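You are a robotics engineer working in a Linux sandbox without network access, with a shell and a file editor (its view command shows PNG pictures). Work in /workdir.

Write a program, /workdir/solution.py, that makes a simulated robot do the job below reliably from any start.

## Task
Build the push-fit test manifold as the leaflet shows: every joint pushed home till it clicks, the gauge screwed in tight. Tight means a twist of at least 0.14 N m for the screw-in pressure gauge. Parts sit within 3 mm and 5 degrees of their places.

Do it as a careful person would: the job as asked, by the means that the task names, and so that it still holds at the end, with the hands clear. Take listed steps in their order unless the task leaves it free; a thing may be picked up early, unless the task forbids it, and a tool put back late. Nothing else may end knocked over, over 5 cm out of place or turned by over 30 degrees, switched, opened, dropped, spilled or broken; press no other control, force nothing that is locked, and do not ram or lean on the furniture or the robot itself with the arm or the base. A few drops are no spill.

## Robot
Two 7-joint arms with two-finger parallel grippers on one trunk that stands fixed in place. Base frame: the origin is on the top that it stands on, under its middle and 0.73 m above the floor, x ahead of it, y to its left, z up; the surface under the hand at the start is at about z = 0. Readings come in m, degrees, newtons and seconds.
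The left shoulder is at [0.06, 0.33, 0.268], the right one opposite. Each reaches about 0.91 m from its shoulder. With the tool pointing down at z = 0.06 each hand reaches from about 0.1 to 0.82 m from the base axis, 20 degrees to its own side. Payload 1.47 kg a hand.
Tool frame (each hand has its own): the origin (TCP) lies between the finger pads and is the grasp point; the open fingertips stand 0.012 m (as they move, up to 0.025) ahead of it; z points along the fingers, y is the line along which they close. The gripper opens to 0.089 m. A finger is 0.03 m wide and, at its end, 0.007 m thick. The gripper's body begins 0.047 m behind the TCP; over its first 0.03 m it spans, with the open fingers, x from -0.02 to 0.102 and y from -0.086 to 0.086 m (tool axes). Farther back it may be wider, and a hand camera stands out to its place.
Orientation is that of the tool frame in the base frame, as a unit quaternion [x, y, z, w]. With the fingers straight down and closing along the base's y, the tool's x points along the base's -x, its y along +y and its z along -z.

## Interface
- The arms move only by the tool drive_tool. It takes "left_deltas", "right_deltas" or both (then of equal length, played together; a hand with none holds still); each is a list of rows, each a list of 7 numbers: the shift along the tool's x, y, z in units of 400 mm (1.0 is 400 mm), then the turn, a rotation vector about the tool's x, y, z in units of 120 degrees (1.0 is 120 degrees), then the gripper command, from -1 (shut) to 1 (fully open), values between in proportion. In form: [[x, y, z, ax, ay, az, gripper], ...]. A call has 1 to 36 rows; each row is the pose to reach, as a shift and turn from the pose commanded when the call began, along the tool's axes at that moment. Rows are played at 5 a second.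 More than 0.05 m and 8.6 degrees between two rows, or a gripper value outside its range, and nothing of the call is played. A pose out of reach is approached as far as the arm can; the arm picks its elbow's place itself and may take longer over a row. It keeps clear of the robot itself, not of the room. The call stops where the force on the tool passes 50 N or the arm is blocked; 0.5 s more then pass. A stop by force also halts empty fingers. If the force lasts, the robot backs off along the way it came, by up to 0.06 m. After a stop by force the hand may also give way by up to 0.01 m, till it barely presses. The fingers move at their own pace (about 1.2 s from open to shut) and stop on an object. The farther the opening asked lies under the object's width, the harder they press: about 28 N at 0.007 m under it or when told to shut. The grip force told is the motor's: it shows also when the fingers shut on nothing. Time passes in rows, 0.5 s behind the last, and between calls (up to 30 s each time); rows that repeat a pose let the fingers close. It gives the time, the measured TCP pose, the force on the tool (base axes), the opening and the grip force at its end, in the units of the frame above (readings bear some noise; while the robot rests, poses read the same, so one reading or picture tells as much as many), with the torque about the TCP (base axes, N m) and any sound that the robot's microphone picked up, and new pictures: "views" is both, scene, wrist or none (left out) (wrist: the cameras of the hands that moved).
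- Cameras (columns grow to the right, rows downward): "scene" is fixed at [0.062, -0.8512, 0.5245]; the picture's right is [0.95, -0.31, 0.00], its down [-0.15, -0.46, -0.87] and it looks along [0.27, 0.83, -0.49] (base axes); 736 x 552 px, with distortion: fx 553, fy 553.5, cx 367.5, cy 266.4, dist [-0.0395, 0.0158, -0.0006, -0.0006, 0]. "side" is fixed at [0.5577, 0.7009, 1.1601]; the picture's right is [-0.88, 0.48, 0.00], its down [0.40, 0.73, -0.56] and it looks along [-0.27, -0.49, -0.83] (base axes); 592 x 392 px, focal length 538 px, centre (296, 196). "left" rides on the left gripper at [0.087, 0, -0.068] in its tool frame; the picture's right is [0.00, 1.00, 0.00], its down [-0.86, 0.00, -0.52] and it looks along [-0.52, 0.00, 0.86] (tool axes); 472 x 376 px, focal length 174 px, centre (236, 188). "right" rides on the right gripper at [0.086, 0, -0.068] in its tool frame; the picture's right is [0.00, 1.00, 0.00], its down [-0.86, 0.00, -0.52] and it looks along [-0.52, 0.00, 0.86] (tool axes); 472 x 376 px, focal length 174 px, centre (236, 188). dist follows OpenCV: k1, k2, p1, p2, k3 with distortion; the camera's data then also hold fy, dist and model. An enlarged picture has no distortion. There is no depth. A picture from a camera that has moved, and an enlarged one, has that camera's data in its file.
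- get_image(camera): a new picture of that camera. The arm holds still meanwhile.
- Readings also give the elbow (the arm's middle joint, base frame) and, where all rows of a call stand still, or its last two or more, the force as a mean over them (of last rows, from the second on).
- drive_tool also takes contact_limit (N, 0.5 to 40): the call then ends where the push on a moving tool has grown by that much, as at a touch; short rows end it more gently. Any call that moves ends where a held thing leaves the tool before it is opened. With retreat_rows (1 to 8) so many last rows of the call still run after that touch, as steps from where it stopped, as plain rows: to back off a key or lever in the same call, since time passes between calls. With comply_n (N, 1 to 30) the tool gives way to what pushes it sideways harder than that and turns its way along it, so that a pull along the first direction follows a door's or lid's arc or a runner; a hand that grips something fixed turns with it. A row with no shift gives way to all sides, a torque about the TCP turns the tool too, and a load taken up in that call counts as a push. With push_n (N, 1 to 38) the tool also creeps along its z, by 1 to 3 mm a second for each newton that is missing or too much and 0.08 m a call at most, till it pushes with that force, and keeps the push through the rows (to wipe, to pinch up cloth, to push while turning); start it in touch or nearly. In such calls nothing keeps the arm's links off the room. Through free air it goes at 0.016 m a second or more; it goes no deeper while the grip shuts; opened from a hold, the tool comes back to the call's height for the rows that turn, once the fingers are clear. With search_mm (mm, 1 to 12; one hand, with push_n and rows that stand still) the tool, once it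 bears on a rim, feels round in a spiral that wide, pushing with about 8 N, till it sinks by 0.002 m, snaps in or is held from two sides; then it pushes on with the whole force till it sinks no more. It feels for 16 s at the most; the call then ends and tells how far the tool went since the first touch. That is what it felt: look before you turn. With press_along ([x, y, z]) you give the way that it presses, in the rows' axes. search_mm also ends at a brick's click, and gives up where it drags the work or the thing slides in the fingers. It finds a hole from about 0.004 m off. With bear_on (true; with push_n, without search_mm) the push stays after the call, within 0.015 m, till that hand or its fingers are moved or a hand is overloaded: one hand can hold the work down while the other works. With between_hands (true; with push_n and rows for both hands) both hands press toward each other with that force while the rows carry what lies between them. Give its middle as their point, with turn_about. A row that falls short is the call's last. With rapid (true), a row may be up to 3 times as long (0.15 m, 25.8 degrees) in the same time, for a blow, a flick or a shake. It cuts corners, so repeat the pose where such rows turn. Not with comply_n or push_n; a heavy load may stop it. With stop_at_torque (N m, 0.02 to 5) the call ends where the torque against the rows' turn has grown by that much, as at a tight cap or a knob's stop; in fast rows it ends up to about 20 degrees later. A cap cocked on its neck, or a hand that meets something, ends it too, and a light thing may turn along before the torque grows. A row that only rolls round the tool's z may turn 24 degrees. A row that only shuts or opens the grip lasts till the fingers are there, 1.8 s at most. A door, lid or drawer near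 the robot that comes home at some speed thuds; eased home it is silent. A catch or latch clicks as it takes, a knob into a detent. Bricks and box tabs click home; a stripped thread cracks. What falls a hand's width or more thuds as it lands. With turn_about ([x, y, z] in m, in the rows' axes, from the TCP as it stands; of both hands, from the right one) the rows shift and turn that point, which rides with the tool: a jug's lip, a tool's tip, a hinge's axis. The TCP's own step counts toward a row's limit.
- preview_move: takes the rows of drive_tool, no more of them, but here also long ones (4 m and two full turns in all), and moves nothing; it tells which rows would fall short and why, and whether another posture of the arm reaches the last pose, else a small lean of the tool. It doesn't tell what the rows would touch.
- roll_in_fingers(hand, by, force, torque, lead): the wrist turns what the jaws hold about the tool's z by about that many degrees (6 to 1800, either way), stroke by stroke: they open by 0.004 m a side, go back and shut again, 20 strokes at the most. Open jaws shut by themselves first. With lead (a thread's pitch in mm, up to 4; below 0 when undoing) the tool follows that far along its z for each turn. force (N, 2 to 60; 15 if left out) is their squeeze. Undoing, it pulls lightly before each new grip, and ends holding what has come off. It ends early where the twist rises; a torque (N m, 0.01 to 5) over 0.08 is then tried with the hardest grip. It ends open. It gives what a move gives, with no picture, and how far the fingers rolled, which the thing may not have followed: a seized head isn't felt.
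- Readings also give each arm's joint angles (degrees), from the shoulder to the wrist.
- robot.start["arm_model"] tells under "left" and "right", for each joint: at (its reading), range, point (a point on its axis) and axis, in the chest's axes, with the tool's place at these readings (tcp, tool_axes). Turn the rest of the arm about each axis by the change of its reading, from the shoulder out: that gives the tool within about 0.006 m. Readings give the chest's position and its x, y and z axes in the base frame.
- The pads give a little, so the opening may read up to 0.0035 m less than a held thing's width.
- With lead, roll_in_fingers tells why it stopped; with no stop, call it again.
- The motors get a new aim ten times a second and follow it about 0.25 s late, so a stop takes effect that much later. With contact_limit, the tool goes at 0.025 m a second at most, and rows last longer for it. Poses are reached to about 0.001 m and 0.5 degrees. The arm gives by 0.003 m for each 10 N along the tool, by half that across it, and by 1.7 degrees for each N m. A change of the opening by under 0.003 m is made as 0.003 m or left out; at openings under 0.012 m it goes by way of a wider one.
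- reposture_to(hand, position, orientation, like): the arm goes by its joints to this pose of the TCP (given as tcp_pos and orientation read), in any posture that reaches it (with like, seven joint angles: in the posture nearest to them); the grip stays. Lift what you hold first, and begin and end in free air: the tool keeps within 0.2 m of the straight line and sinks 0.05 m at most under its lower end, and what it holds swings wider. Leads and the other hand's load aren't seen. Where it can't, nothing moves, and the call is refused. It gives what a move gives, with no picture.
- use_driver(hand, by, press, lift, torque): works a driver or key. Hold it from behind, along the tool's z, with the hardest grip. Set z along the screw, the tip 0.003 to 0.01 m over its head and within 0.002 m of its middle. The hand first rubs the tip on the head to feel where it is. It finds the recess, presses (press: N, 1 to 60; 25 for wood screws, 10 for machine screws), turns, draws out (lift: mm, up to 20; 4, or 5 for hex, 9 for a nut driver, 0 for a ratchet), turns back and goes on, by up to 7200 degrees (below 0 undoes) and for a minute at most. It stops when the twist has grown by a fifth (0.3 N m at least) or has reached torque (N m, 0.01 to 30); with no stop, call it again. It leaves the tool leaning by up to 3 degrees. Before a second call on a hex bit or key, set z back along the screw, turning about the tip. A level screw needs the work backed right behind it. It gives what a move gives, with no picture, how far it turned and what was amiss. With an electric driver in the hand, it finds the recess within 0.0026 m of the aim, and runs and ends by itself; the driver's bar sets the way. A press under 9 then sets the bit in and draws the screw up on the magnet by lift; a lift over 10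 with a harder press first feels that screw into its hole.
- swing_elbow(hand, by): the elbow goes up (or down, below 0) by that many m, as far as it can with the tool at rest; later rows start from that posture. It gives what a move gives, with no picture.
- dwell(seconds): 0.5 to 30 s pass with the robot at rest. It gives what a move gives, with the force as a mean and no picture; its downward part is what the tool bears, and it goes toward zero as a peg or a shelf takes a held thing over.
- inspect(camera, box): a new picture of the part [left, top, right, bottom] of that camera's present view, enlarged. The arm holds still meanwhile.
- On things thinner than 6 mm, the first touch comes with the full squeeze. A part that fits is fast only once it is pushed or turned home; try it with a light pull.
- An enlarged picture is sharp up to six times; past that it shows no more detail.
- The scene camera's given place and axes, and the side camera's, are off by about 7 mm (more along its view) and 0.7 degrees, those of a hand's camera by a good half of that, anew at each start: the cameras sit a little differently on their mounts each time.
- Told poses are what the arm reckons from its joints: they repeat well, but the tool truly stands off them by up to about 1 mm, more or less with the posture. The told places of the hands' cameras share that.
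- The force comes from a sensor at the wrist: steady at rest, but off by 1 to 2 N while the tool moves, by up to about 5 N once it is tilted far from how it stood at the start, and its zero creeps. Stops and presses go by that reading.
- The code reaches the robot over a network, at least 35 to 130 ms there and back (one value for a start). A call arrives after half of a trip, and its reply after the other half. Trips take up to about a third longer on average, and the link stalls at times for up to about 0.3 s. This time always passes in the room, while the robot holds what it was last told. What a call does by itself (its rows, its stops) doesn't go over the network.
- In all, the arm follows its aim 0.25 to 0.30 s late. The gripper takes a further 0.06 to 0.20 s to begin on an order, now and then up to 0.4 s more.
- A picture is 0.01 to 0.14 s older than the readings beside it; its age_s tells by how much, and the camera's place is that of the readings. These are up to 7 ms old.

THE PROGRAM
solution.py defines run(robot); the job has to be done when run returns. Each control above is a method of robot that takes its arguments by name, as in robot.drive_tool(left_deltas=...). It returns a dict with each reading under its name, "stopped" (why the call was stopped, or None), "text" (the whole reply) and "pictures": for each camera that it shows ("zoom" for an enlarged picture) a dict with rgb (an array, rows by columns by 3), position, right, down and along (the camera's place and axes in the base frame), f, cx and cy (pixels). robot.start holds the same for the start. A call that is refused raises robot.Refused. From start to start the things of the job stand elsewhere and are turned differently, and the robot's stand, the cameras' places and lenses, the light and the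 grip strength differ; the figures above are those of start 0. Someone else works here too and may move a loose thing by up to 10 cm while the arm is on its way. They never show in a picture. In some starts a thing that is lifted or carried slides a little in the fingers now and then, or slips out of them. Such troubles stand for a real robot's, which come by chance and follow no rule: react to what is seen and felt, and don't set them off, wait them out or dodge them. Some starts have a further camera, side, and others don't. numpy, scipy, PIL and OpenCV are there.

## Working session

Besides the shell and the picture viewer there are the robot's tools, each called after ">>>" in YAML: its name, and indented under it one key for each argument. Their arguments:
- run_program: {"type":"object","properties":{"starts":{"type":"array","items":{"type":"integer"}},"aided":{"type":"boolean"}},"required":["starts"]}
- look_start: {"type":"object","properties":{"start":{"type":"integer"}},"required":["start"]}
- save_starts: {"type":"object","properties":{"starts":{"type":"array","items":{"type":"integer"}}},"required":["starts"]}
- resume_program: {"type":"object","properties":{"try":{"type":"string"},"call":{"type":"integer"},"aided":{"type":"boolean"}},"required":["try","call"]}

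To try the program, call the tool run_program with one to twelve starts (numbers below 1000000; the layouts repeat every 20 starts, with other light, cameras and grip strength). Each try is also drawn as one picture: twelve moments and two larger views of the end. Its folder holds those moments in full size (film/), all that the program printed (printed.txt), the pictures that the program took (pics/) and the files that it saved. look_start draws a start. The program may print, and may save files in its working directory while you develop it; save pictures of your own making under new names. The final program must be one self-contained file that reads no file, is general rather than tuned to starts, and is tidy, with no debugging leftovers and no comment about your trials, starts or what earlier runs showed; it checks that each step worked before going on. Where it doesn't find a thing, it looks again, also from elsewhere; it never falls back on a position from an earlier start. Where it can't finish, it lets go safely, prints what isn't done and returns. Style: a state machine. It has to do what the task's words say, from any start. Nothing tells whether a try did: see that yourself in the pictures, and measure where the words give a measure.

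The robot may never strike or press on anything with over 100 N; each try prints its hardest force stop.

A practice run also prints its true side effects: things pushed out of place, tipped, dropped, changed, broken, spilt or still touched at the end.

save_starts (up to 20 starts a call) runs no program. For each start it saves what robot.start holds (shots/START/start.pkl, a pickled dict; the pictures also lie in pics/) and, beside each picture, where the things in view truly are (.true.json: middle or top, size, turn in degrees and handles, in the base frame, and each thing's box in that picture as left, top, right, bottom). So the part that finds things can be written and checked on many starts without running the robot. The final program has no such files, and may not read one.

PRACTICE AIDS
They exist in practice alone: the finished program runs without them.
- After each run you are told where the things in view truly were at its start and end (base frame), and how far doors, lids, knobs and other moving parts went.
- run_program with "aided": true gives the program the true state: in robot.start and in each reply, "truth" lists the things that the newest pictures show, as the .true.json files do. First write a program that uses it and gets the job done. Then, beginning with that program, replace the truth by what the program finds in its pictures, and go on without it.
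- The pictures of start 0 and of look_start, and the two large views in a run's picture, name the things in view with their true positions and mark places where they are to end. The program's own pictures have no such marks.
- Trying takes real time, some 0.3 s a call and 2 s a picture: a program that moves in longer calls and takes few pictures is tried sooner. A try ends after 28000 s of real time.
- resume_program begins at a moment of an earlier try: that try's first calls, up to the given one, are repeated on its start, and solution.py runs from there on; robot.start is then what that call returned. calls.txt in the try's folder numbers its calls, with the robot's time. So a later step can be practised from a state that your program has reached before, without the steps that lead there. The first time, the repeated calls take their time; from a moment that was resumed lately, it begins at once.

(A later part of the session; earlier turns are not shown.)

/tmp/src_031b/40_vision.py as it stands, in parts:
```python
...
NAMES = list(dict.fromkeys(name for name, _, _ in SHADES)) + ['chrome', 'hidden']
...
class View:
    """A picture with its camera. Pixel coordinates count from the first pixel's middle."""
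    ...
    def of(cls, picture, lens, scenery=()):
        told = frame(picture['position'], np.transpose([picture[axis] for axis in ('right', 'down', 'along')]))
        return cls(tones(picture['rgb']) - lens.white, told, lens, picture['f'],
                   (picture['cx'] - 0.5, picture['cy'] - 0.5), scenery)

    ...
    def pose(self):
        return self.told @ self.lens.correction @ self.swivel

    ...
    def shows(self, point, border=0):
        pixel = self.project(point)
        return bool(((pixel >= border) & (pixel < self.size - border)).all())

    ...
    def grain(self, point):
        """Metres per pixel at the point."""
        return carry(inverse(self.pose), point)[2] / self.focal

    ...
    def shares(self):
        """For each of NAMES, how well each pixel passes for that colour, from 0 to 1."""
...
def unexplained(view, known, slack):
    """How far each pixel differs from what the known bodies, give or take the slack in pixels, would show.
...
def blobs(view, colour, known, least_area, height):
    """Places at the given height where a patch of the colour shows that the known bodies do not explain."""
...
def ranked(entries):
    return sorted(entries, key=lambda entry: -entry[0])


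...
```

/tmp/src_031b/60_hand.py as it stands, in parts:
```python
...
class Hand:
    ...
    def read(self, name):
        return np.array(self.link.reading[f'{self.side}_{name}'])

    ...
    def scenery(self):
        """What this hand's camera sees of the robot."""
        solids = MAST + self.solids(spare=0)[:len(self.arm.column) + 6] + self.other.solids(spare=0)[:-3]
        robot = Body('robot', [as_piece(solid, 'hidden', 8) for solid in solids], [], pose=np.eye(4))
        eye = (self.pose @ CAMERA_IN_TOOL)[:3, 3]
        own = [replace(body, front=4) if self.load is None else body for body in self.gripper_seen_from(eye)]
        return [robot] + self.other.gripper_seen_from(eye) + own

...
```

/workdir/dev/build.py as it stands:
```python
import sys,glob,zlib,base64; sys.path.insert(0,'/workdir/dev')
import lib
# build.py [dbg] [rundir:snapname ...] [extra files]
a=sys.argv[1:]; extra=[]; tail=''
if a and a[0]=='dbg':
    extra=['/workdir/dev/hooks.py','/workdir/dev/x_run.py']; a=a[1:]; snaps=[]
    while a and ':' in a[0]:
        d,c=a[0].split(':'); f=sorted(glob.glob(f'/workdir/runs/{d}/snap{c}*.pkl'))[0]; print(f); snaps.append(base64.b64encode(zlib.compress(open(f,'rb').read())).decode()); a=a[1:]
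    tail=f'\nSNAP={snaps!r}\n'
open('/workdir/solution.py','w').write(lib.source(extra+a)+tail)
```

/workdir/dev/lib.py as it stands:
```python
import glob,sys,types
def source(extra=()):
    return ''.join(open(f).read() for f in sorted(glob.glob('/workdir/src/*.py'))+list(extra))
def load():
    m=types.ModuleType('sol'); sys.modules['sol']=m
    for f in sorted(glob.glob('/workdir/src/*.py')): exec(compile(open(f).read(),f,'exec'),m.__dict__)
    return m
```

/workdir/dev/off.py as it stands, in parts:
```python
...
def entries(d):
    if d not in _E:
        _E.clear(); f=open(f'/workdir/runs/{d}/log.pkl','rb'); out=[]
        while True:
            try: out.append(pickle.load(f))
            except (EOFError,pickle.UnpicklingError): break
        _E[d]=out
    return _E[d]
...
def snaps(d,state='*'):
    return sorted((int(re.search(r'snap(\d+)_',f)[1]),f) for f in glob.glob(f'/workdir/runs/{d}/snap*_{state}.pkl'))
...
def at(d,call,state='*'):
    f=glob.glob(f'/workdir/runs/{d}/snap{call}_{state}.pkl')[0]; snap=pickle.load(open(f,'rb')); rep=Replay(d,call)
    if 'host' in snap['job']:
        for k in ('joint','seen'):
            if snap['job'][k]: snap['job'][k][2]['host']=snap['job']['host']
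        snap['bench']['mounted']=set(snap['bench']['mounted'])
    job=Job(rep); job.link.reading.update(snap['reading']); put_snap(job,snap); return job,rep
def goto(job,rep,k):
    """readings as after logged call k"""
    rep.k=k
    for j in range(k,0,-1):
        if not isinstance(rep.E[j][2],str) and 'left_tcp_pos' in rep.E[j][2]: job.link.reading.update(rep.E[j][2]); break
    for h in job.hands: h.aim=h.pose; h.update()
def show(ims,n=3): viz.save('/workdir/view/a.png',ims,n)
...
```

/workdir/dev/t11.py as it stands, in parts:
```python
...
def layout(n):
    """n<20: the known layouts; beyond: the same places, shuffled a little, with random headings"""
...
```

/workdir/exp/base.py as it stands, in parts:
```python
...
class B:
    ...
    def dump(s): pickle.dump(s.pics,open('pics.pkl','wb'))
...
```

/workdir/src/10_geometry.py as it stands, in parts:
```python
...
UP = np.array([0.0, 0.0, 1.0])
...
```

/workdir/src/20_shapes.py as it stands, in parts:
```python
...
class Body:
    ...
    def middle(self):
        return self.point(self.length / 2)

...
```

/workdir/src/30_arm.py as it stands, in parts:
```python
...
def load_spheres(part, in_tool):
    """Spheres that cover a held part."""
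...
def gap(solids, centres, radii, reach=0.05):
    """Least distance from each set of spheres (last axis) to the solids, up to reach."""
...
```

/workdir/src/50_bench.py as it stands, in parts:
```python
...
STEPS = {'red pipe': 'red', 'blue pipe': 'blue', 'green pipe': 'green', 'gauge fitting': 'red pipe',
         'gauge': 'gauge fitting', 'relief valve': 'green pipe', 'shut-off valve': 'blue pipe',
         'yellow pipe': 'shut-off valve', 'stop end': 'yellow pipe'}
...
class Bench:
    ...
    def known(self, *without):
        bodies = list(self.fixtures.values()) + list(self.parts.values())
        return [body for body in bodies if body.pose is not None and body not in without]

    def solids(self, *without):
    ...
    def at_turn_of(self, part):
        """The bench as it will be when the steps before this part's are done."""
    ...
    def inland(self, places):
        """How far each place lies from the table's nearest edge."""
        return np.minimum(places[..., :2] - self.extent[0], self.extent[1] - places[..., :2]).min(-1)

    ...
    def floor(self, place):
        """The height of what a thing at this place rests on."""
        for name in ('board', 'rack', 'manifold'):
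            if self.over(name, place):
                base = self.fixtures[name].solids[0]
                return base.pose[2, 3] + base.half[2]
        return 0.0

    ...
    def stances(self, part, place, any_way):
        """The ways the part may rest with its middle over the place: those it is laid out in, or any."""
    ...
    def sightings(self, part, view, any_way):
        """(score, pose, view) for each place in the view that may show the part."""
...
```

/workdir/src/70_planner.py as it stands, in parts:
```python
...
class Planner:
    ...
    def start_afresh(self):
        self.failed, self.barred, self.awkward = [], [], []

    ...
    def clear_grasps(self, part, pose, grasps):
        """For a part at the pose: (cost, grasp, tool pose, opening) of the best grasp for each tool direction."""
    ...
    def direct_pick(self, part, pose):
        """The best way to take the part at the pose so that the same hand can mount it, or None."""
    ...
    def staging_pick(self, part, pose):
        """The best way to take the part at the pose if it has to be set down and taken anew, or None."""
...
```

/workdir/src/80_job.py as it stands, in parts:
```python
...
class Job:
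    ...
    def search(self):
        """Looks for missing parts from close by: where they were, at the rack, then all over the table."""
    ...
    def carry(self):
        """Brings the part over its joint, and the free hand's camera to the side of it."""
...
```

```bash
cd /workdir; cat dev/fake.py; python - <<'E'
import pickle,glob,re,numpy as np
store=pickle.load(open('dev/layouts.pkl','rb'))
print(type(store),{k:len(v) for k,v in (store.items() if isinstance(store,dict) else enumerate(store))})
have={}
for d in sorted(glob.glob('runs/0[23]*_start*')):
    n=int(d.split('start')[1])%20
    fs=sorted(glob.glob(d+'/snap*_next_step.pkl'),key=lambda f:int(re.search(r'snap(\d+)',f)[1]))
    if fs and int(re.search(r'snap(\d+)',fs[0])[1])<90:
        s=pickle.load(open(fs[0],'rb')); have.setdefault(n,[]).append(d[5:])
        for k,(p,su,fr) in s['bodies'].items():
            if p is not None and k not in('manifold','board','rack','leaflet'): store[n][k]=p
print(sorted(have.items()))
pickle.dump(store,open('dev/layouts.pkl','wb'))
E
```

```text
"""kinematic stand-in robot for planner checks"""
import sys,pickle,time,json,glob; sys.path.insert(0,'/workdir/dev')
from t_v2 import *
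def setup(n,rnd=None):
    class R:
        Refused=KeyError; start=pickle.load(open(f'/workdir/shots/{n%20}/start.pkl','rb'))
        def reposture_to(s,hand,position,orientation,like):
            s.legs+=1; return {'text':'','stopped':None,hand+'_tcp_pos':position,hand+'_orientation':orientation,hand+'_joint angles':like}
        def drive_tool(s,**kw): 
            side='left' if 'left_deltas' in kw else 'right'
            return {'text':'','stopped':None,side+'_width':(kw[side+'_deltas'][-1][6]+1)/2*.0888}
        legs=0
    job=Job(R()); T=truth(n); b=job.bench
    M=np.array(T['red-taped copper pipe']['centre'][:2])-[.08,.335]
    for hand in sorted(job.hands,key=lambda h:abs(h.pose[1,3])): job.travel(job.planner.perch(hand,.29,(.29,)))
    b.fixtures['manifold'].pose=shift(*M); b.fixtures['board'].pose=shift(*M+[.045,-.325]); b.fixtures['rack'].pose=shift(*M+[.04,.305])
    l=T['leaflet']; b.fixtures['leaflet'].pose=shift(*l['centre'][:2])@turn('z',l['yaw']+90)@shift(-.097)
    b.extent=np.array([M+[-.335,-.655],M+[.44,.655]]); b.surveyed=True
    for hand in job.hands: hand.rest=job.planner.perch(hand,.22,(.52,.48,.44,.4)).posture
    return job,T,M
if __name__=='__main__':
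    for n in range(20):
        t=time.time(); job,T,M=setup(n); out=[job.link.robot.legs]
        for hand in job.hands:
            o=np.sign(hand.arm.shoulder[1])
            for yaw in (10,100,190):
                mv=job.planner.viewpoints(hand,np.r_[M,.046],.27,o*(yaw+np.array([0,-15,15,-30,30]))); l=job.link.robot.legs
                m=job.take_first(mv); out.append((round(float(m.cost),2),job.link.robot.legs-l))
        print(n,out,round(time.time()-t,1))
<class 'dict'> {3: 13, 6: 12, 7: 13, 9: 11, 11: 13, 14: 12, 18: 13, 0: 13, 1: 13, 2: 13, 4: 13, 5: 13, 8: 13, 10: 13, 12: 13, 13: 13, 15: 13, 16: 12, 17: 13, 19: 13}
[(0, ['026_start80', '028_start120']), (1, ['023_start61', '025_start61', '031_start141', '032_start161']), (2, ['023_start62', '025_start62']), (3, ['026_start83', '028_start123', '031_start123']), (4, ['023_start64', '025_start64', '031_start144', '032_start164']), (5, ['028_start125', '032_start165']), (6, ['026_start86', '028_start126']), (7, ['023_start67', '025_start67', '031_start147']), (8, ['032_start168']), (9, ['025_start69', '031_start149']), (10, ['031_start150', '032_start170']), (11, ['026_start91', '032_start171']), (12, ['025_start72', '026_start92', '028_start132']), (13, ['028_start133']), (14, ['028_start134', '032_start154']), (15, ['026_start95', '031_start155', '032_start175']), (17, ['031_start157']), (19, ['028_start139'])]
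```

```bash
cd /workdir; cat > dev/t65.py <<'E'
import sys; args=list(map(int,sys.argv[1:])); sys.argv=sys.argv[:1]
exec(open('dev/t11.py').read().split('def teleport')[0])
bad=[]; tot=0
for n in args:
    job,T,M=layout(n); b=job.bench; pl=job.planner; rnd=np.random.default_rng(n+1000)
    for name in list(STEPS)[3:]:
        p=b.parts[name]; home=p.pose; c=p.middle()
        for k in range(4):
            with b.at_turn_of(p):
                while True:
                    r,az=rnd.uniform(.04,.10),rnd.uniform(0,6.283)
                    st=b.stances(p,c+[r*np.cos(az),r*np.sin(az),0],False); pose=st[rnd.integers(len(st))]; sp=load_spheres(p,pose)
                    if gap(b.solids(p)[1:]+[s for h in job.hands for s in h.arm.column],sp[:,:3]+[0,0,.006],sp[:,3])>.002 and b.floor(carry(pose,p.length/2*UP))<.01 and b.inland(pose[:3,3])>.04: break
                p.pose=pose; pl.start_afresh(); mv=pl.direct_pick(p,pose) or pl.staging_pick(p,pose); tot+=1
                if mv is None:
                    ch=pl.clear_grasps(p,pose,pl.grasps[name])
                    print(n,name,'M',M.round(3),'rel',(p.middle()[:2]-M).round(3),'abs',p.middle().round(3),'axis',pose[:3,2].round(2),'grasps',len(ch),flush=True); bad.append((n,name,pose))
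            p.pose=home
print('total',tot,'bad',len(bad)); pickle.dump(bad,open(f'/tmp/bad{args[0]}.pkl','wb'))
E
(timeout 570 python dev/t65.py 0 1 2 3 4 5 6 7 8 9 > /tmp/a.txt 2>&1 &) ; timeout 570 python dev/t65.py 10 11 12 13 14 15 16 17 18 19 > /tmp/b.txt 2>&1; sleep 8; cat /tmp/a.txt /tmp/b.txt
```

```text
2 stop end M [0.265 0.   ] rel [-0.138 -0.276] abs [ 0.127 -0.276  0.016] axis [0. 0. 1.] grasps 2
3 gauge fitting M [0.215 0.   ] rel [-0.082 -0.373] abs [ 0.133 -0.373  0.013] axis [-0.87 -0.5   0.  ] grasps 0
3 yellow pipe M [0.215 0.   ] rel [-0.073  0.371] abs [0.142 0.371 0.008] axis [ 0.17 -0.98  0.  ] grasps 1
3 yellow pipe M [0.215 0.   ] rel [-0.098  0.397] abs [0.117 0.397 0.008] axis [-0.5   0.87  0.  ] grasps 1
6 yellow pipe M [0.215 0.   ] rel [-0.105  0.042] abs [0.11  0.042 0.008] axis [0.87 0.5  0.  ] grasps 0
total 240 bad 5
11 relief valve M [0.215 0.   ] rel [-0.182 -0.234] abs [ 0.033 -0.234  0.013] axis [0.34 0.94 0.  ] grasps 13
11 stop end M [0.215 0.   ] rel [-0.116  0.002] abs [0.099 0.002 0.016] axis [0. 0. 1.] grasps 0
12 stop end M [0.215 0.1  ] rel [-0.091 -0.375] abs [ 0.124 -0.275  0.016] axis [0. 0. 1.] grasps 1
14 yellow pipe M [0.265 0.   ] rel [-0.128  0.368] abs [0.137 0.368 0.008] axis [-0.5   0.87  0.  ] grasps 1
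15 yellow pipe M [0.315 0.1  ] rel [0.062 0.056] abs [0.377 0.156 0.008] axis [ 0.17 -0.98  0.  ] grasps 2
15 stop end M [0.315 0.1  ] rel [-0.165 -0.46 ] abs [ 0.15  -0.36   0.016] axis [0. 0. 1.] grasps 14
15 stop end M [0.315 0.1  ] rel [-0.194 -0.357] abs [ 0.121 -0.257  0.016] axis [0. 0. 1.] grasps 12
total 240 bad 7
```

```bash
cd /workdir; python dev/build.py dbg; cp -r src /tmp/src_034; df -h /workdir | tail -1
```

```text
/dev/vda        252G  7.6G   74G  10% /
```

>>> run_program:
  starts: [180,182,186,192,194,196,197,198]

```text
start 180: the program ran to its end; ended at 746 s after 421 calls; force stops 0; side effects: none; picture: runs/034_start180/film.png
truly, at the start (base frame, m): red-taped copper pipe middle [0.345, 0.385, 0.07], turned -90.0 degrees; blue-taped copper pipe middle [0.345, 0.325, 0.043], turned -90.0 degrees; green-taped copper pipe middle [0.265, 0.385, 0.055], turned -90.0 degrees; push-fit gauge fitting middle [0.376, -0.017, 0.013], turned -160.0 degrees; screw-in pressure gauge middle [0.425, -0.101, 0.022], turned -178.0 degrees; push-fit relief valve middle [0.221, -0.437, 0.012], turned -83.0 degrees; push-fit shut-off valve middle [0.388, -0.221, 0.016], turned 93.0 degrees; yellow-taped copper pipe middle [0.384, 0.142, 0.008], turned -45.0 degrees; push-fit stop end middle [0.091, -0.231, 0.016], turned -59.0 degrees; leaflet middle [0.551, 0.174, 0.133], turned -84.0 degrees
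truly, at the end (base frame, m): red-taped copper pipe middle [0.265, 0.05, 0.117], turned -91.0 degrees; blue-taped copper pipe middle [0.265, 0.145, 0.09], turned -52.0 degrees; green-taped copper pipe middle [0.265, -0.045, 0.102], turned -28.0 degrees; push-fit gauge fitting middle [0.265, 0.05, 0.183], turned 44.0 degrees; screw-in pressure gauge middle [0.265, 0.05, 0.214], turned -131.0 degrees; push-fit relief valve middle [0.265, -0.045, 0.166], turned -38.0 degrees; push-fit shut-off valve middle [0.26, 0.145, 0.144], turned -90.0 degrees; yellow-taped copper pipe middle [0.266, 0.145, 0.191], turned 6.0 degrees; push-fit stop end middle [0.266, 0.146, 0.216], turned -120.0 degrees
The manifold is built.
clock 746.0 cpu 109

start 182: the program ran to its end; ended at 1273 s after 734 calls; force stops 0; side effects: none; picture: runs/034_start182/film.png
truly, at the start (base frame, m): red-taped copper pipe middle [0.345, 0.335, 0.07], turned -90.0 degrees; blue-taped copper pipe middle [0.345, 0.275, 0.043], turned -90.0 degrees; green-taped copper pipe middle [0.265, 0.335, 0.055], turned -90.0 degrees; push-fit gauge fitting middle [0.353, -0.096, 0.013], turned 163.0 degrees; screw-in pressure gauge middle [0.369, -0.359, 0.027], turned 166.0 degrees; push-fit relief valve middle [0.425, -0.417, 0.012], turned 54.0 degrees; push-fit shut-off valve middle [0.376, 0.026, 0.011], turned -177.0 degrees; yellow-taped copper pipe middle [0.183, 0.168, 0.008], turned 142.0 degrees; push-fit stop end middle [0.174, -0.248, 0.016], turned -56.0 degrees; leaflet middle [0.57, 0.015, 0.133], turned -89.0 degrees
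truly, at the end (base frame, m): red-taped copper pipe middle [0.265, 0.0, 0.117], turned -150.0 degrees; blue-taped copper pipe middle [0.265, 0.095, 0.09], turned -103.0 degrees; green-taped copper pipe middle [0.265, -0.095, 0.102], turned -31.0 degrees; push-fit gauge fitting middle [0.265, 0.0, 0.183], turned 60.0 degrees; screw-in pressure gauge middle [0.265, 0.0, 0.214], turned -169.0 degrees; push-fit relief valve middle [0.265, -0.095, 0.167], turned -158.0 degrees; push-fit shut-off valve middle [0.26, 0.095, 0.144], turned -91.0 degrees; yellow-taped copper pipe middle [0.266, 0.094, 0.191], turned 118.0 degrees; push-fit stop end middle [0.266, 0.094, 0.216], turned 34.0 degrees
grip: the gauge has moved
approach: the gauge is no longer where it was
approach: the gauge is no longer where it was
approach: the gauge is no longer where it was
carry: no way to get a hand there
carry: no way to get a hand there
seat: the stop end does not go in
seat: the stop end does not go in
The manifold is built.
clock 1272.7 cpu 209

start 186: the program ran to its end; ended at 809 s after 441 calls; force stops 0; side effects: none; picture: runs/034_start186/film.png
truly, at the start (base frame, m): red-taped copper pipe middle [0.295, 0.335, 0.07], turned -90.0 degrees; blue-taped copper pipe middle [0.295, 0.275, 0.043], turned -90.0 degrees; green-taped copper pipe middle [0.215, 0.335, 0.055], turned -90.0 degrees; push-fit gauge fitting middle [0.289, -0.522, 0.013], turned -167.0 degrees; screw-in pressure gauge middle [0.344, -0.23, 0.022], turned 67.0 degrees; push-fit relief valve middle [0.277, -0.183, 0.013], turned 96.0 degrees; push-fit shut-off valve middle [0.292, 0.029, 0.011], turned -150.0 degrees; yellow-taped copper pipe middle [0.147, 0.009,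 0.008], turned -3.0 degrees; push-fit stop end middle [0.06, -0.207, 0.016], turned -133.0 degrees; leaflet middle [0.523, 0.047, 0.133], turned -88.0 degrees
truly, at the end (base frame, m): red-taped copper pipe middle [0.215, 0.0, 0.117], turned -23.0 degrees; blue-taped copper pipe middle [0.215, 0.095, 0.09], turned -45.0 degrees; green-taped copper pipe middle [0.215, -0.095, 0.102], turned -8.0 degrees; push-fit gauge fitting middle [0.215, 0.0, 0.183], turned -30.0 degrees; screw-in pressure gauge middle [0.215, 0.0, 0.214], turned 119.0 degrees; push-fit relief valve middle [0.215, -0.095, 0.166], turned -19.0 degrees; push-fit shut-off valve middle [0.21, 0.095, 0.144], turned -89.0 degrees; yellow-taped copper pipe middle [0.216, 0.096, 0.191], turned -59.0 degrees; push-fit stop end middle [0.216, 0.096, 0.216], turned 178.0 degrees
The manifold is built.
clock 809.0 cpu 125

start 192: the program ran to its end; ended at 930 s after 544 calls; force stops 0; side effects: none; picture: runs/034_start192/film.png
truly, at the start (base frame, m): red-taped copper pipe middle [0.295, 0.435, 0.07], turned -90.0 degrees; blue-taped copper pipe middle [0.295, 0.375, 0.043], turned -90.0 degrees; green-taped copper pipe middle [0.215, 0.435, 0.055], turned -90.0 degrees; push-fit gauge fitting middle [0.156, -0.094, 0.013], turned -92.0 degrees; screw-in pressure gauge middle [0.036, -0.186, 0.022], turned -167.0 degrees; push-fit relief valve middle [0.331, -0.297, 0.018], turned 131.0 degrees; push-fit shut-off valve middle [0.214, -0.195, 0.019], turned 114.0 degrees; yellow-taped copper pipe middle [0.275, 0.166, 0.008], turned -13.0 degrees; push-fit stop end middle [0.192, -0.269, 0.021], turned 43.0 degrees; leaflet middle [0.524, 0.1, 0.133], turned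 -90.0 degrees
truly, at the end (base frame, m): red-taped copper pipe middle [0.215, 0.1, 0.117], turned -45.0 degrees; blue-taped copper pipe middle [0.215, 0.195, 0.09], turned -13.0 degrees; green-taped copper pipe middle [0.215, 0.005, 0.102], turned -60.0 degrees; push-fit gauge fitting middle [0.215, 0.1, 0.183], turned 45.0 degrees; screw-in pressure gauge middle [0.215, 0.1, 0.214], turned 56.0 degrees; push-fit relief valve middle [0.215, 0.005, 0.166], turned -76.0 degrees; push-fit shut-off valve middle [0.21, 0.195, 0.144], turned -90.0 degrees; yellow-taped copper pipe middle [0.216, 0.194, 0.191], turned 15.0 degrees; push-fit stop end middle [0.216, 0.194, 0.217], turned 27.0 degrees
approach: the stop end is no longer where it was
The manifold is built.
clock 930.1 cpu 158

start 194: the program ran to its end; ended at 785 s after 456 calls; force stops 0; side effects: none; picture: runs/034_start194/film.png
truly, at the start (base frame, m): red-taped copper pipe middle [0.345, 0.335, 0.07], turned -90.0 degrees; blue-taped copper pipe middle [0.345, 0.275, 0.043], turned -90.0 degrees; green-taped copper pipe middle [0.265, 0.335, 0.055], turned -90.0 degrees; push-fit gauge fitting middle [0.403, -0.191, 0.013], turned 74.0 degrees; screw-in pressure gauge middle [0.254, -0.412, 0.027], turned -128.0 degrees; push-fit relief valve middle [0.321, -0.514, 0.012], turned 57.0 degrees; push-fit shut-off valve middle [0.357, -0.131, 0.011], turned -107.0 degrees; yellow-taped copper pipe middle [0.185, 0.353, 0.008], turned -98.0 degrees; push-fit stop end middle [0.324, 0.061, 0.016], turned -121.0 degrees; leaflet middle [0.556, -0.05, 0.133], turned -85.0 degrees
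truly, at the end (base frame, m): red-taped copper pipe middle [0.265, 0.0, 0.117], turned -30.0 degrees; blue-taped copper pipe middle [0.265, 0.095, 0.09], turned -151.0 degrees; green-taped copper pipe middle [0.265, -0.095, 0.102], turned -10.0 degrees; push-fit gauge fitting middle [0.265, 0.0, 0.183], turned 60.0 degrees; screw-in pressure gauge middle [0.265, 0.0, 0.214], turned -8.0 degrees; push-fit relief valve middle [0.265, -0.095, 0.166], turned -23.0 degrees; push-fit shut-off valve middle [0.26, 0.095, 0.144], turned -89.0 degrees; yellow-taped copper pipe middle [0.266, 0.096, 0.191], turned 15.0 degrees; push-fit stop end middle [0.266, 0.096, 0.216], turned -115.0 degrees
The manifold is built.
clock 785.3 cpu 118

start 196: the program ran to its end; ended at 3021 s after 1732 calls; force stops 0; side effects: none; picture: runs/034_start196/film.png
truly, at the start (base frame, m): red-taped copper pipe middle [0.295, 0.335, 0.07], turned -90.0 degrees; blue-taped copper pipe middle [0.295, 0.275, 0.043], turned -90.0 degrees; green-taped copper pipe middle [0.215, 0.335, 0.055], turned -90.0 degrees; push-fit gauge fitting middle [0.142, -0.159, 0.013], turned 134.0 degrees; screw-in pressure gauge middle [0.274, -0.141, 0.022], turned 19.0 degrees; push-fit relief valve middle [0.248, -0.284, 0.018], turned 22.0 degrees; push-fit shut-off valve middle [0.419, -0.244, 0.011], turned -142.0 degrees; yellow-taped copper pipe middle [0.233, 0.474, 0.008], turned 139.0 degrees; push-fit stop end middle [0.268, -0.358, 0.021], turned -180.0 degrees; leaflet middle [0.492, 0.06, 0.133], turned -92.0 degrees
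truly, at the end (base frame, m): red-taped copper pipe middle [0.215, 0.0, 0.117], turned -45.0 degrees; blue-taped copper pipe middle [0.215, 0.095, 0.09], turned -44.0 degrees; green-taped copper pipe middle [0.215, -0.095, 0.102], turned -15.0 degrees; push-fit gauge fitting middle [0.215, 0.0, 0.183], turned 48.0 degrees; screw-in pressure gauge middle [0.215, 0.0, 0.214], turned 48.0 degrees; push-fit relief valve middle [0.248, -0.284, 0.018], turned 22.0 degrees; push-fit shut-off valve middle [0.419, -0.244, 0.011], turned -142.0 degrees; yellow-taped copper pipe middle [0.233, 0.474, 0.008], turned 139.0 degrees; push-fit stop end middle [0.268, -0.358, 0.021], turned -180.0 degrees
search: the relief valve was not found
search: the relief valve was not found
search: the relief valve was not found
Not done: relief valve, shut-off valve, yellow pipe, stop end
clock 3020.7 cpu 392

start 197: the program ran to its end; ended at 793 s after 444 calls; force stops 0; side effects: none; picture: runs/034_start197/film.png
truly, at the start (base frame, m): red-taped copper pipe middle [0.395, 0.435, 0.07], turned -90.0 degrees; blue-taped copper pipe middle [0.395, 0.375, 0.043], turned -90.0 degrees; green-taped copper pipe middle [0.315, 0.435, 0.055], turned -90.0 degrees; push-fit gauge fitting middle [0.374, -0.365, 0.013], turned -18.0 degrees; screw-in pressure gauge middle [0.207, -0.138, 0.022], turned 42.0 degrees; push-fit relief valve middle [0.295, -0.206, 0.016], turned 90.0 degrees; push-fit shut-off valve middle [0.284, -0.341, 0.015], turned -103.0 degrees; yellow-taped copper pipe middle [0.424, 0.522, 0.008], turned -105.0 degrees; push-fit stop end middle [0.397, 0.067, 0.016], turned -144.0 degrees; leaflet middle [0.578, 0.2, 0.133], turned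 -83.0 degrees
truly, at the end (base frame, m): red-taped copper pipe middle [0.315, 0.1, 0.117], turned 150.0 degrees; blue-taped copper pipe middle [0.315, 0.195, 0.09], turned -165.0 degrees; green-taped copper pipe middle [0.315, 0.005, 0.102], turned -90.0 degrees; push-fit gauge fitting middle [0.315, 0.1, 0.183], turned 46.0 degrees; screw-in pressure gauge middle [0.315, 0.1, 0.214], turned 60.0 degrees; push-fit relief valve middle [0.315, 0.005, 0.166], turned 177.0 degrees; push-fit shut-off valve middle [0.31, 0.195, 0.144], turned -88.0 degrees; yellow-taped copper pipe middle [0.315, 0.196, 0.191], turned 76.0 degrees; push-fit stop end middle [0.315, 0.196, 0.216], turned -113.0 degrees
set_down: the left arm was stopped on its way: stopped (left hand): the held thing left the tool; the commanded pose is now the measured one
The manifold is built.
clock 792.9 cpu 122

start 198: the program ran to its end; ended at 775 s after 449 calls; force stops 0; side effects: none; picture: runs/034_start198/film.png
truly, at the start (base frame, m): red-taped copper pipe middle [0.295, 0.235, 0.07], turned -90.0 degrees; blue-taped copper pipe middle [0.295, 0.175, 0.043], turned -90.0 degrees; green-taped copper pipe middle [0.215, 0.235, 0.055], turned -90.0 degrees; push-fit gauge fitting middle [0.369, -0.27, 0.013], turned -91.0 degrees; screw-in pressure gauge middle [0.082, -0.089, 0.022], turned 165.0 degrees; push-fit relief valve middle [0.062, -0.479, 0.012], turned -153.0 degrees; push-fit shut-off valve middle [0.361, -0.096, 0.011], turned -51.0 degrees; yellow-taped copper pipe middle [0.348, 0.054, 0.008], turned -144.0 degrees; push-fit stop end middle [0.289, -0.403, 0.021], turned 37.0 degrees; leaflet middle [0.524, -0.1, 0.133], turned -90.0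 degrees
truly, at the end (base frame, m): red-taped copper pipe middle [0.215, -0.1, 0.117], turned -89.0 degrees; blue-taped copper pipe middle [0.215, -0.005, 0.09], turned -91.0 degrees; green-taped copper pipe middle [0.215, -0.195, 0.102], turned -56.0 degrees; push-fit gauge fitting middle [0.215, -0.1, 0.183], turned 105.0 degrees; screw-in pressure gauge middle [0.215, -0.1, 0.214], turned 141.0 degrees; push-fit relief valve middle [0.215, -0.195, 0.167], turned 21.0 degrees; push-fit shut-off valve middle [0.21, -0.005, 0.144], turned -90.0 degrees; yellow-taped copper pipe middle [0.216, -0.005, 0.191], turned 0.0 degrees; push-fit stop end middle [0.216, -0.005, 0.216], turned -11.0 degrees
The manifold is built.
clock 775.4 cpu 130
```

```bash
cd /workdir; grep -l "leant\|hardest press" runs/034*/log.txt; grep -n "^==\|!!\|pin_down\|REFUSED" runs/034_start196/log.txt | cut -c1-150 | head -40; cd dev; cat > t63.py <<'E'
from off import *
d='034_start196'; E=entries(d); ims=[]
c=snaps(d,'search')[0][0]
for k in range(c,c+60):
    if E[k][0]=='inspect': ims.append(E[k][2]['pictures']['zoom']['rgb']); print(k,end=' ')
show(ims[:12],4)
E
python t63.py
```

```text
1:== survey None call 0
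6:== calibrate None call 14
23:== search None call 36
31:   pin_down green pipe [214. 343.  50.] True [213.9 336.1  53.9] [-0. -0.  1.]
37:   pin_down red pipe [295. 336.  70.] True [295.  335.5  70.2] [-0.01 -0.01  1.  ]
183:== next_step None call 235
184:== search gauge fitting call 235
185:== approach gauge fitting call 235
199:== grip gauge fitting call 243 pitch -90 [-16.   0.  35.] cost 3.68 left
211:== set_down gauge fitting call 251
229:== next_step gauge fitting call 262
230:== search red pipe call 262
231:== approach red pipe call 262
241:== grip red pipe call 270 pitch -15 [-6.  0. 99.] cost 1.31 right
253:== carry red pipe call 278
260:== align red pipe call 283
275:== seat red pipe call 288
280:== push red pipe call 290
293:== release red pipe call 296
296:== check red pipe call 298
297:== next_step red pipe call 298
298:== search blue pipe call 298
299:== approach blue pipe call 298
311:== grip blue pipe call 307 pitch 0 [-0.  0. 51.] cost 0.14 right
323:== carry blue pipe call 315
332:== align blue pipe call 322
347:== seat blue pipe call 327
352:== push blue pipe call 329
363:== release blue pipe call 334
366:== check blue pipe call 336
367:== next_step blue pipe call 336
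368:== search green pipe call 336
369:== approach green pipe call 336
378:== grip green pipe call 343 pitch -15 [-6.  0. 68.] cost 1.09 right
390:== carry green pipe call 351
399:== align green pipe call 358
414:== seat green pipe call 363
419:== push green pipe call 365
430:== release green pipe call 370
433:== check green pipe call 372
36 39 40 41 42 43 49 55 58 64 70 73 77 80 84 89 
```

View /workdir/view/a.png

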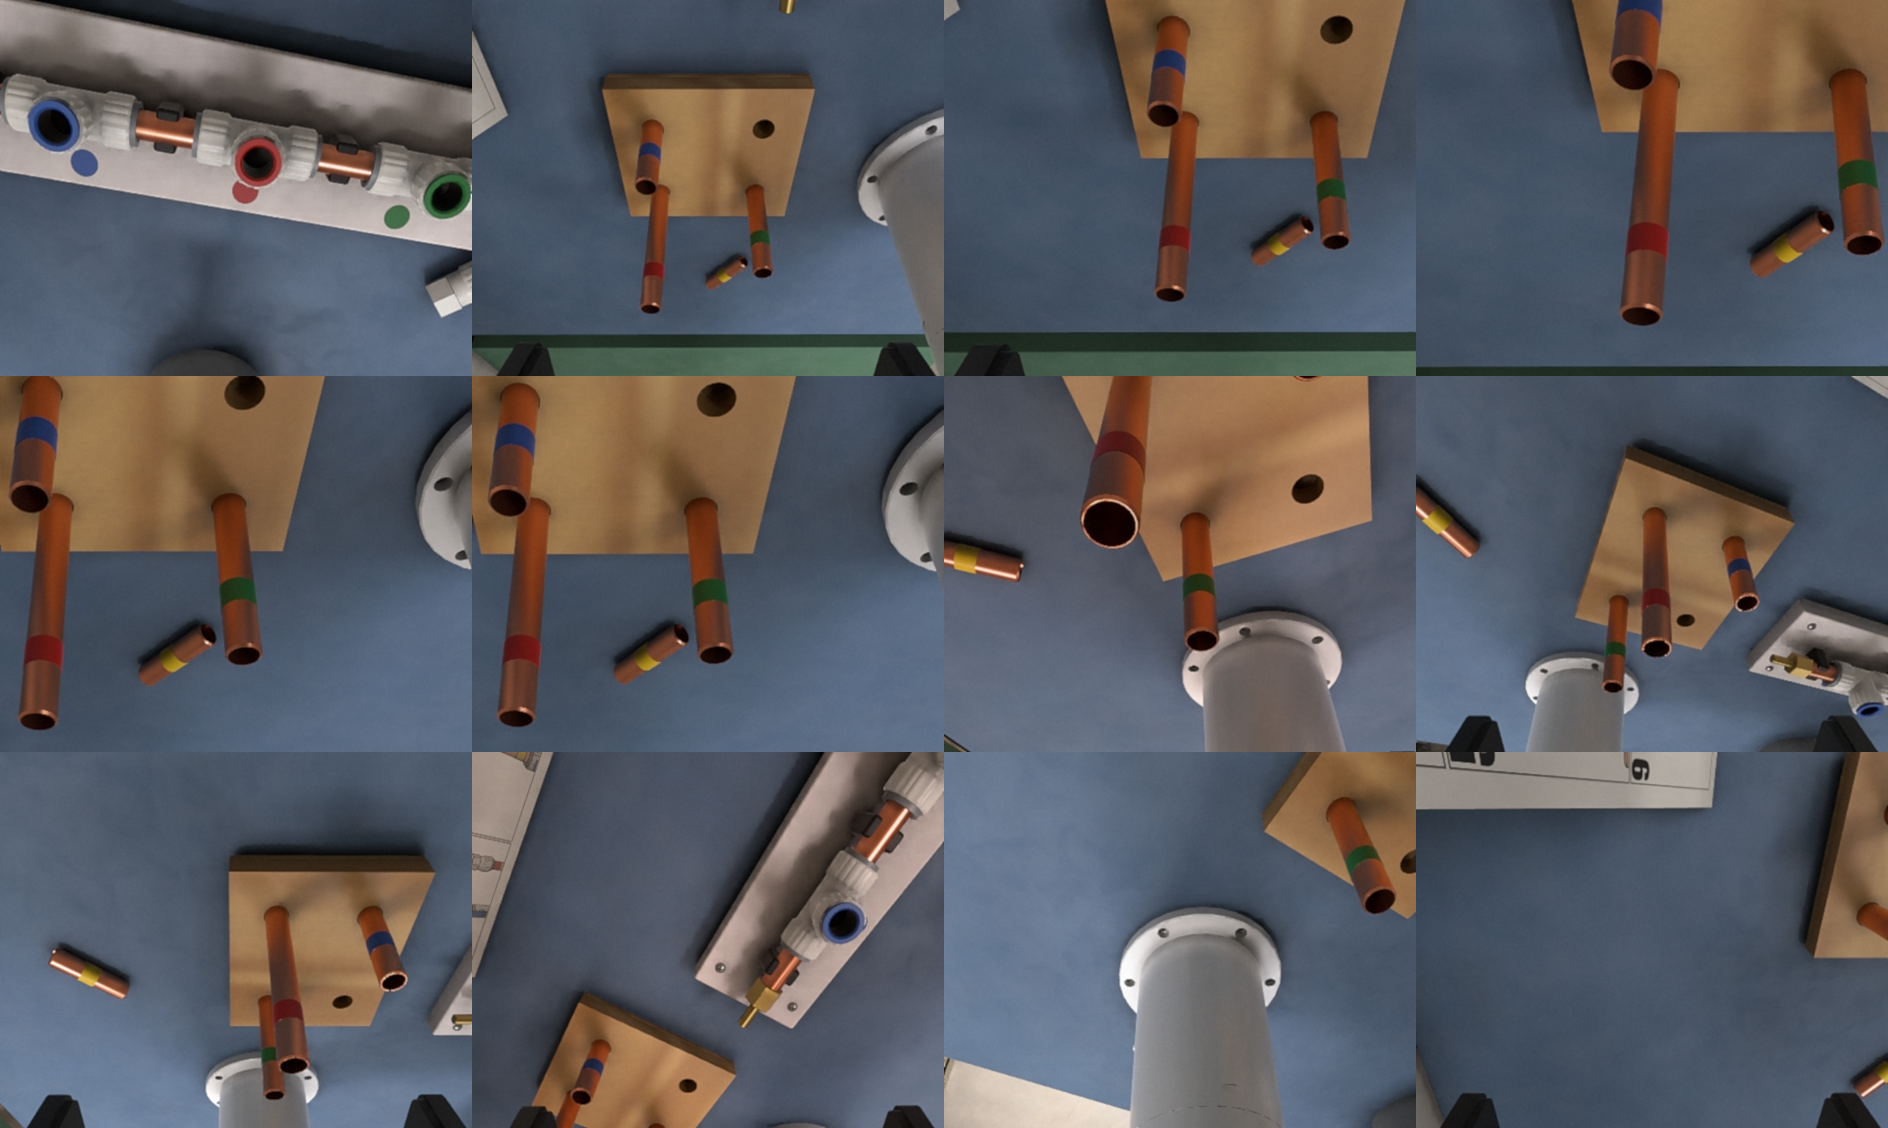

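```bash
cd /workdir/dev; cat > t66.py <<'E'
from off import *
d='034_start196'; E=entries(d); ims=[]
job,rep=at(d,235,'next_step'); b=job.bench; p=b.parts['relief valve']; true=np.array([.248,-.284,.018])
print({k:(None if x.pose is None else x.middle().round(3)) for k,x in b.parts.items()})
for k in range(36,235):
    if E[k][0]=='inspect':
        goto(job,rep,k-1); h=job.hands[E[k][1]['camera']=='left']
        v=View.of(E[k][2]['pictures']['zoom'],h.lens,h.scenery())
        if v.shows(true,5):
            S_=ranked(b.sightings(p,v,True))
            print(k,h.side,[(round(s,2),carry(q,p.length/2*UP).round(3),q[:3,2].round(1)) for s,q,_ in S_[:3]], [x.round(3) for x in blobs(v,'white',b.known(p),1.5e-4,.02)])
            ims.append(E[k][2]['pictures']['zoom']['rgb'])
            st,vis=unexplained(v,b.known(p),.003/v.grain(true)); ims.append(np.uint8(np.dstack([v.shares()[NAMES.index(n)]*st for n in('red','brass','white')]).clip(0,1)*255))
show(ims[:12],4)
E
python t66.py
```

```text
{'red pipe': array([0.295, 0.336, 0.07 ]), 'blue pipe': array([0.295, 0.276, 0.042]), 'green pipe': array([0.214, 0.336, 0.054]), 'yellow pipe': array([0.233, 0.474, 0.008]), 'gauge fitting': array([ 0.141, -0.158,  0.013]), 'gauge': array([ 0.274, -0.141,  0.022]), 'relief valve': None, 'shut-off valve': array([ 0.422, -0.242,  0.014]), 'stop end': array([ 0.228, -0.292,  0.021])}
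192 left [(-0.28, array([ 0.268, -0.381,  0.018]), array([-0., -1.,  0.]))] [array([ 0.268, -0.358,  0.02 ])]
198 right [] [array([-0.151, -0.159,  0.02 ])]
```

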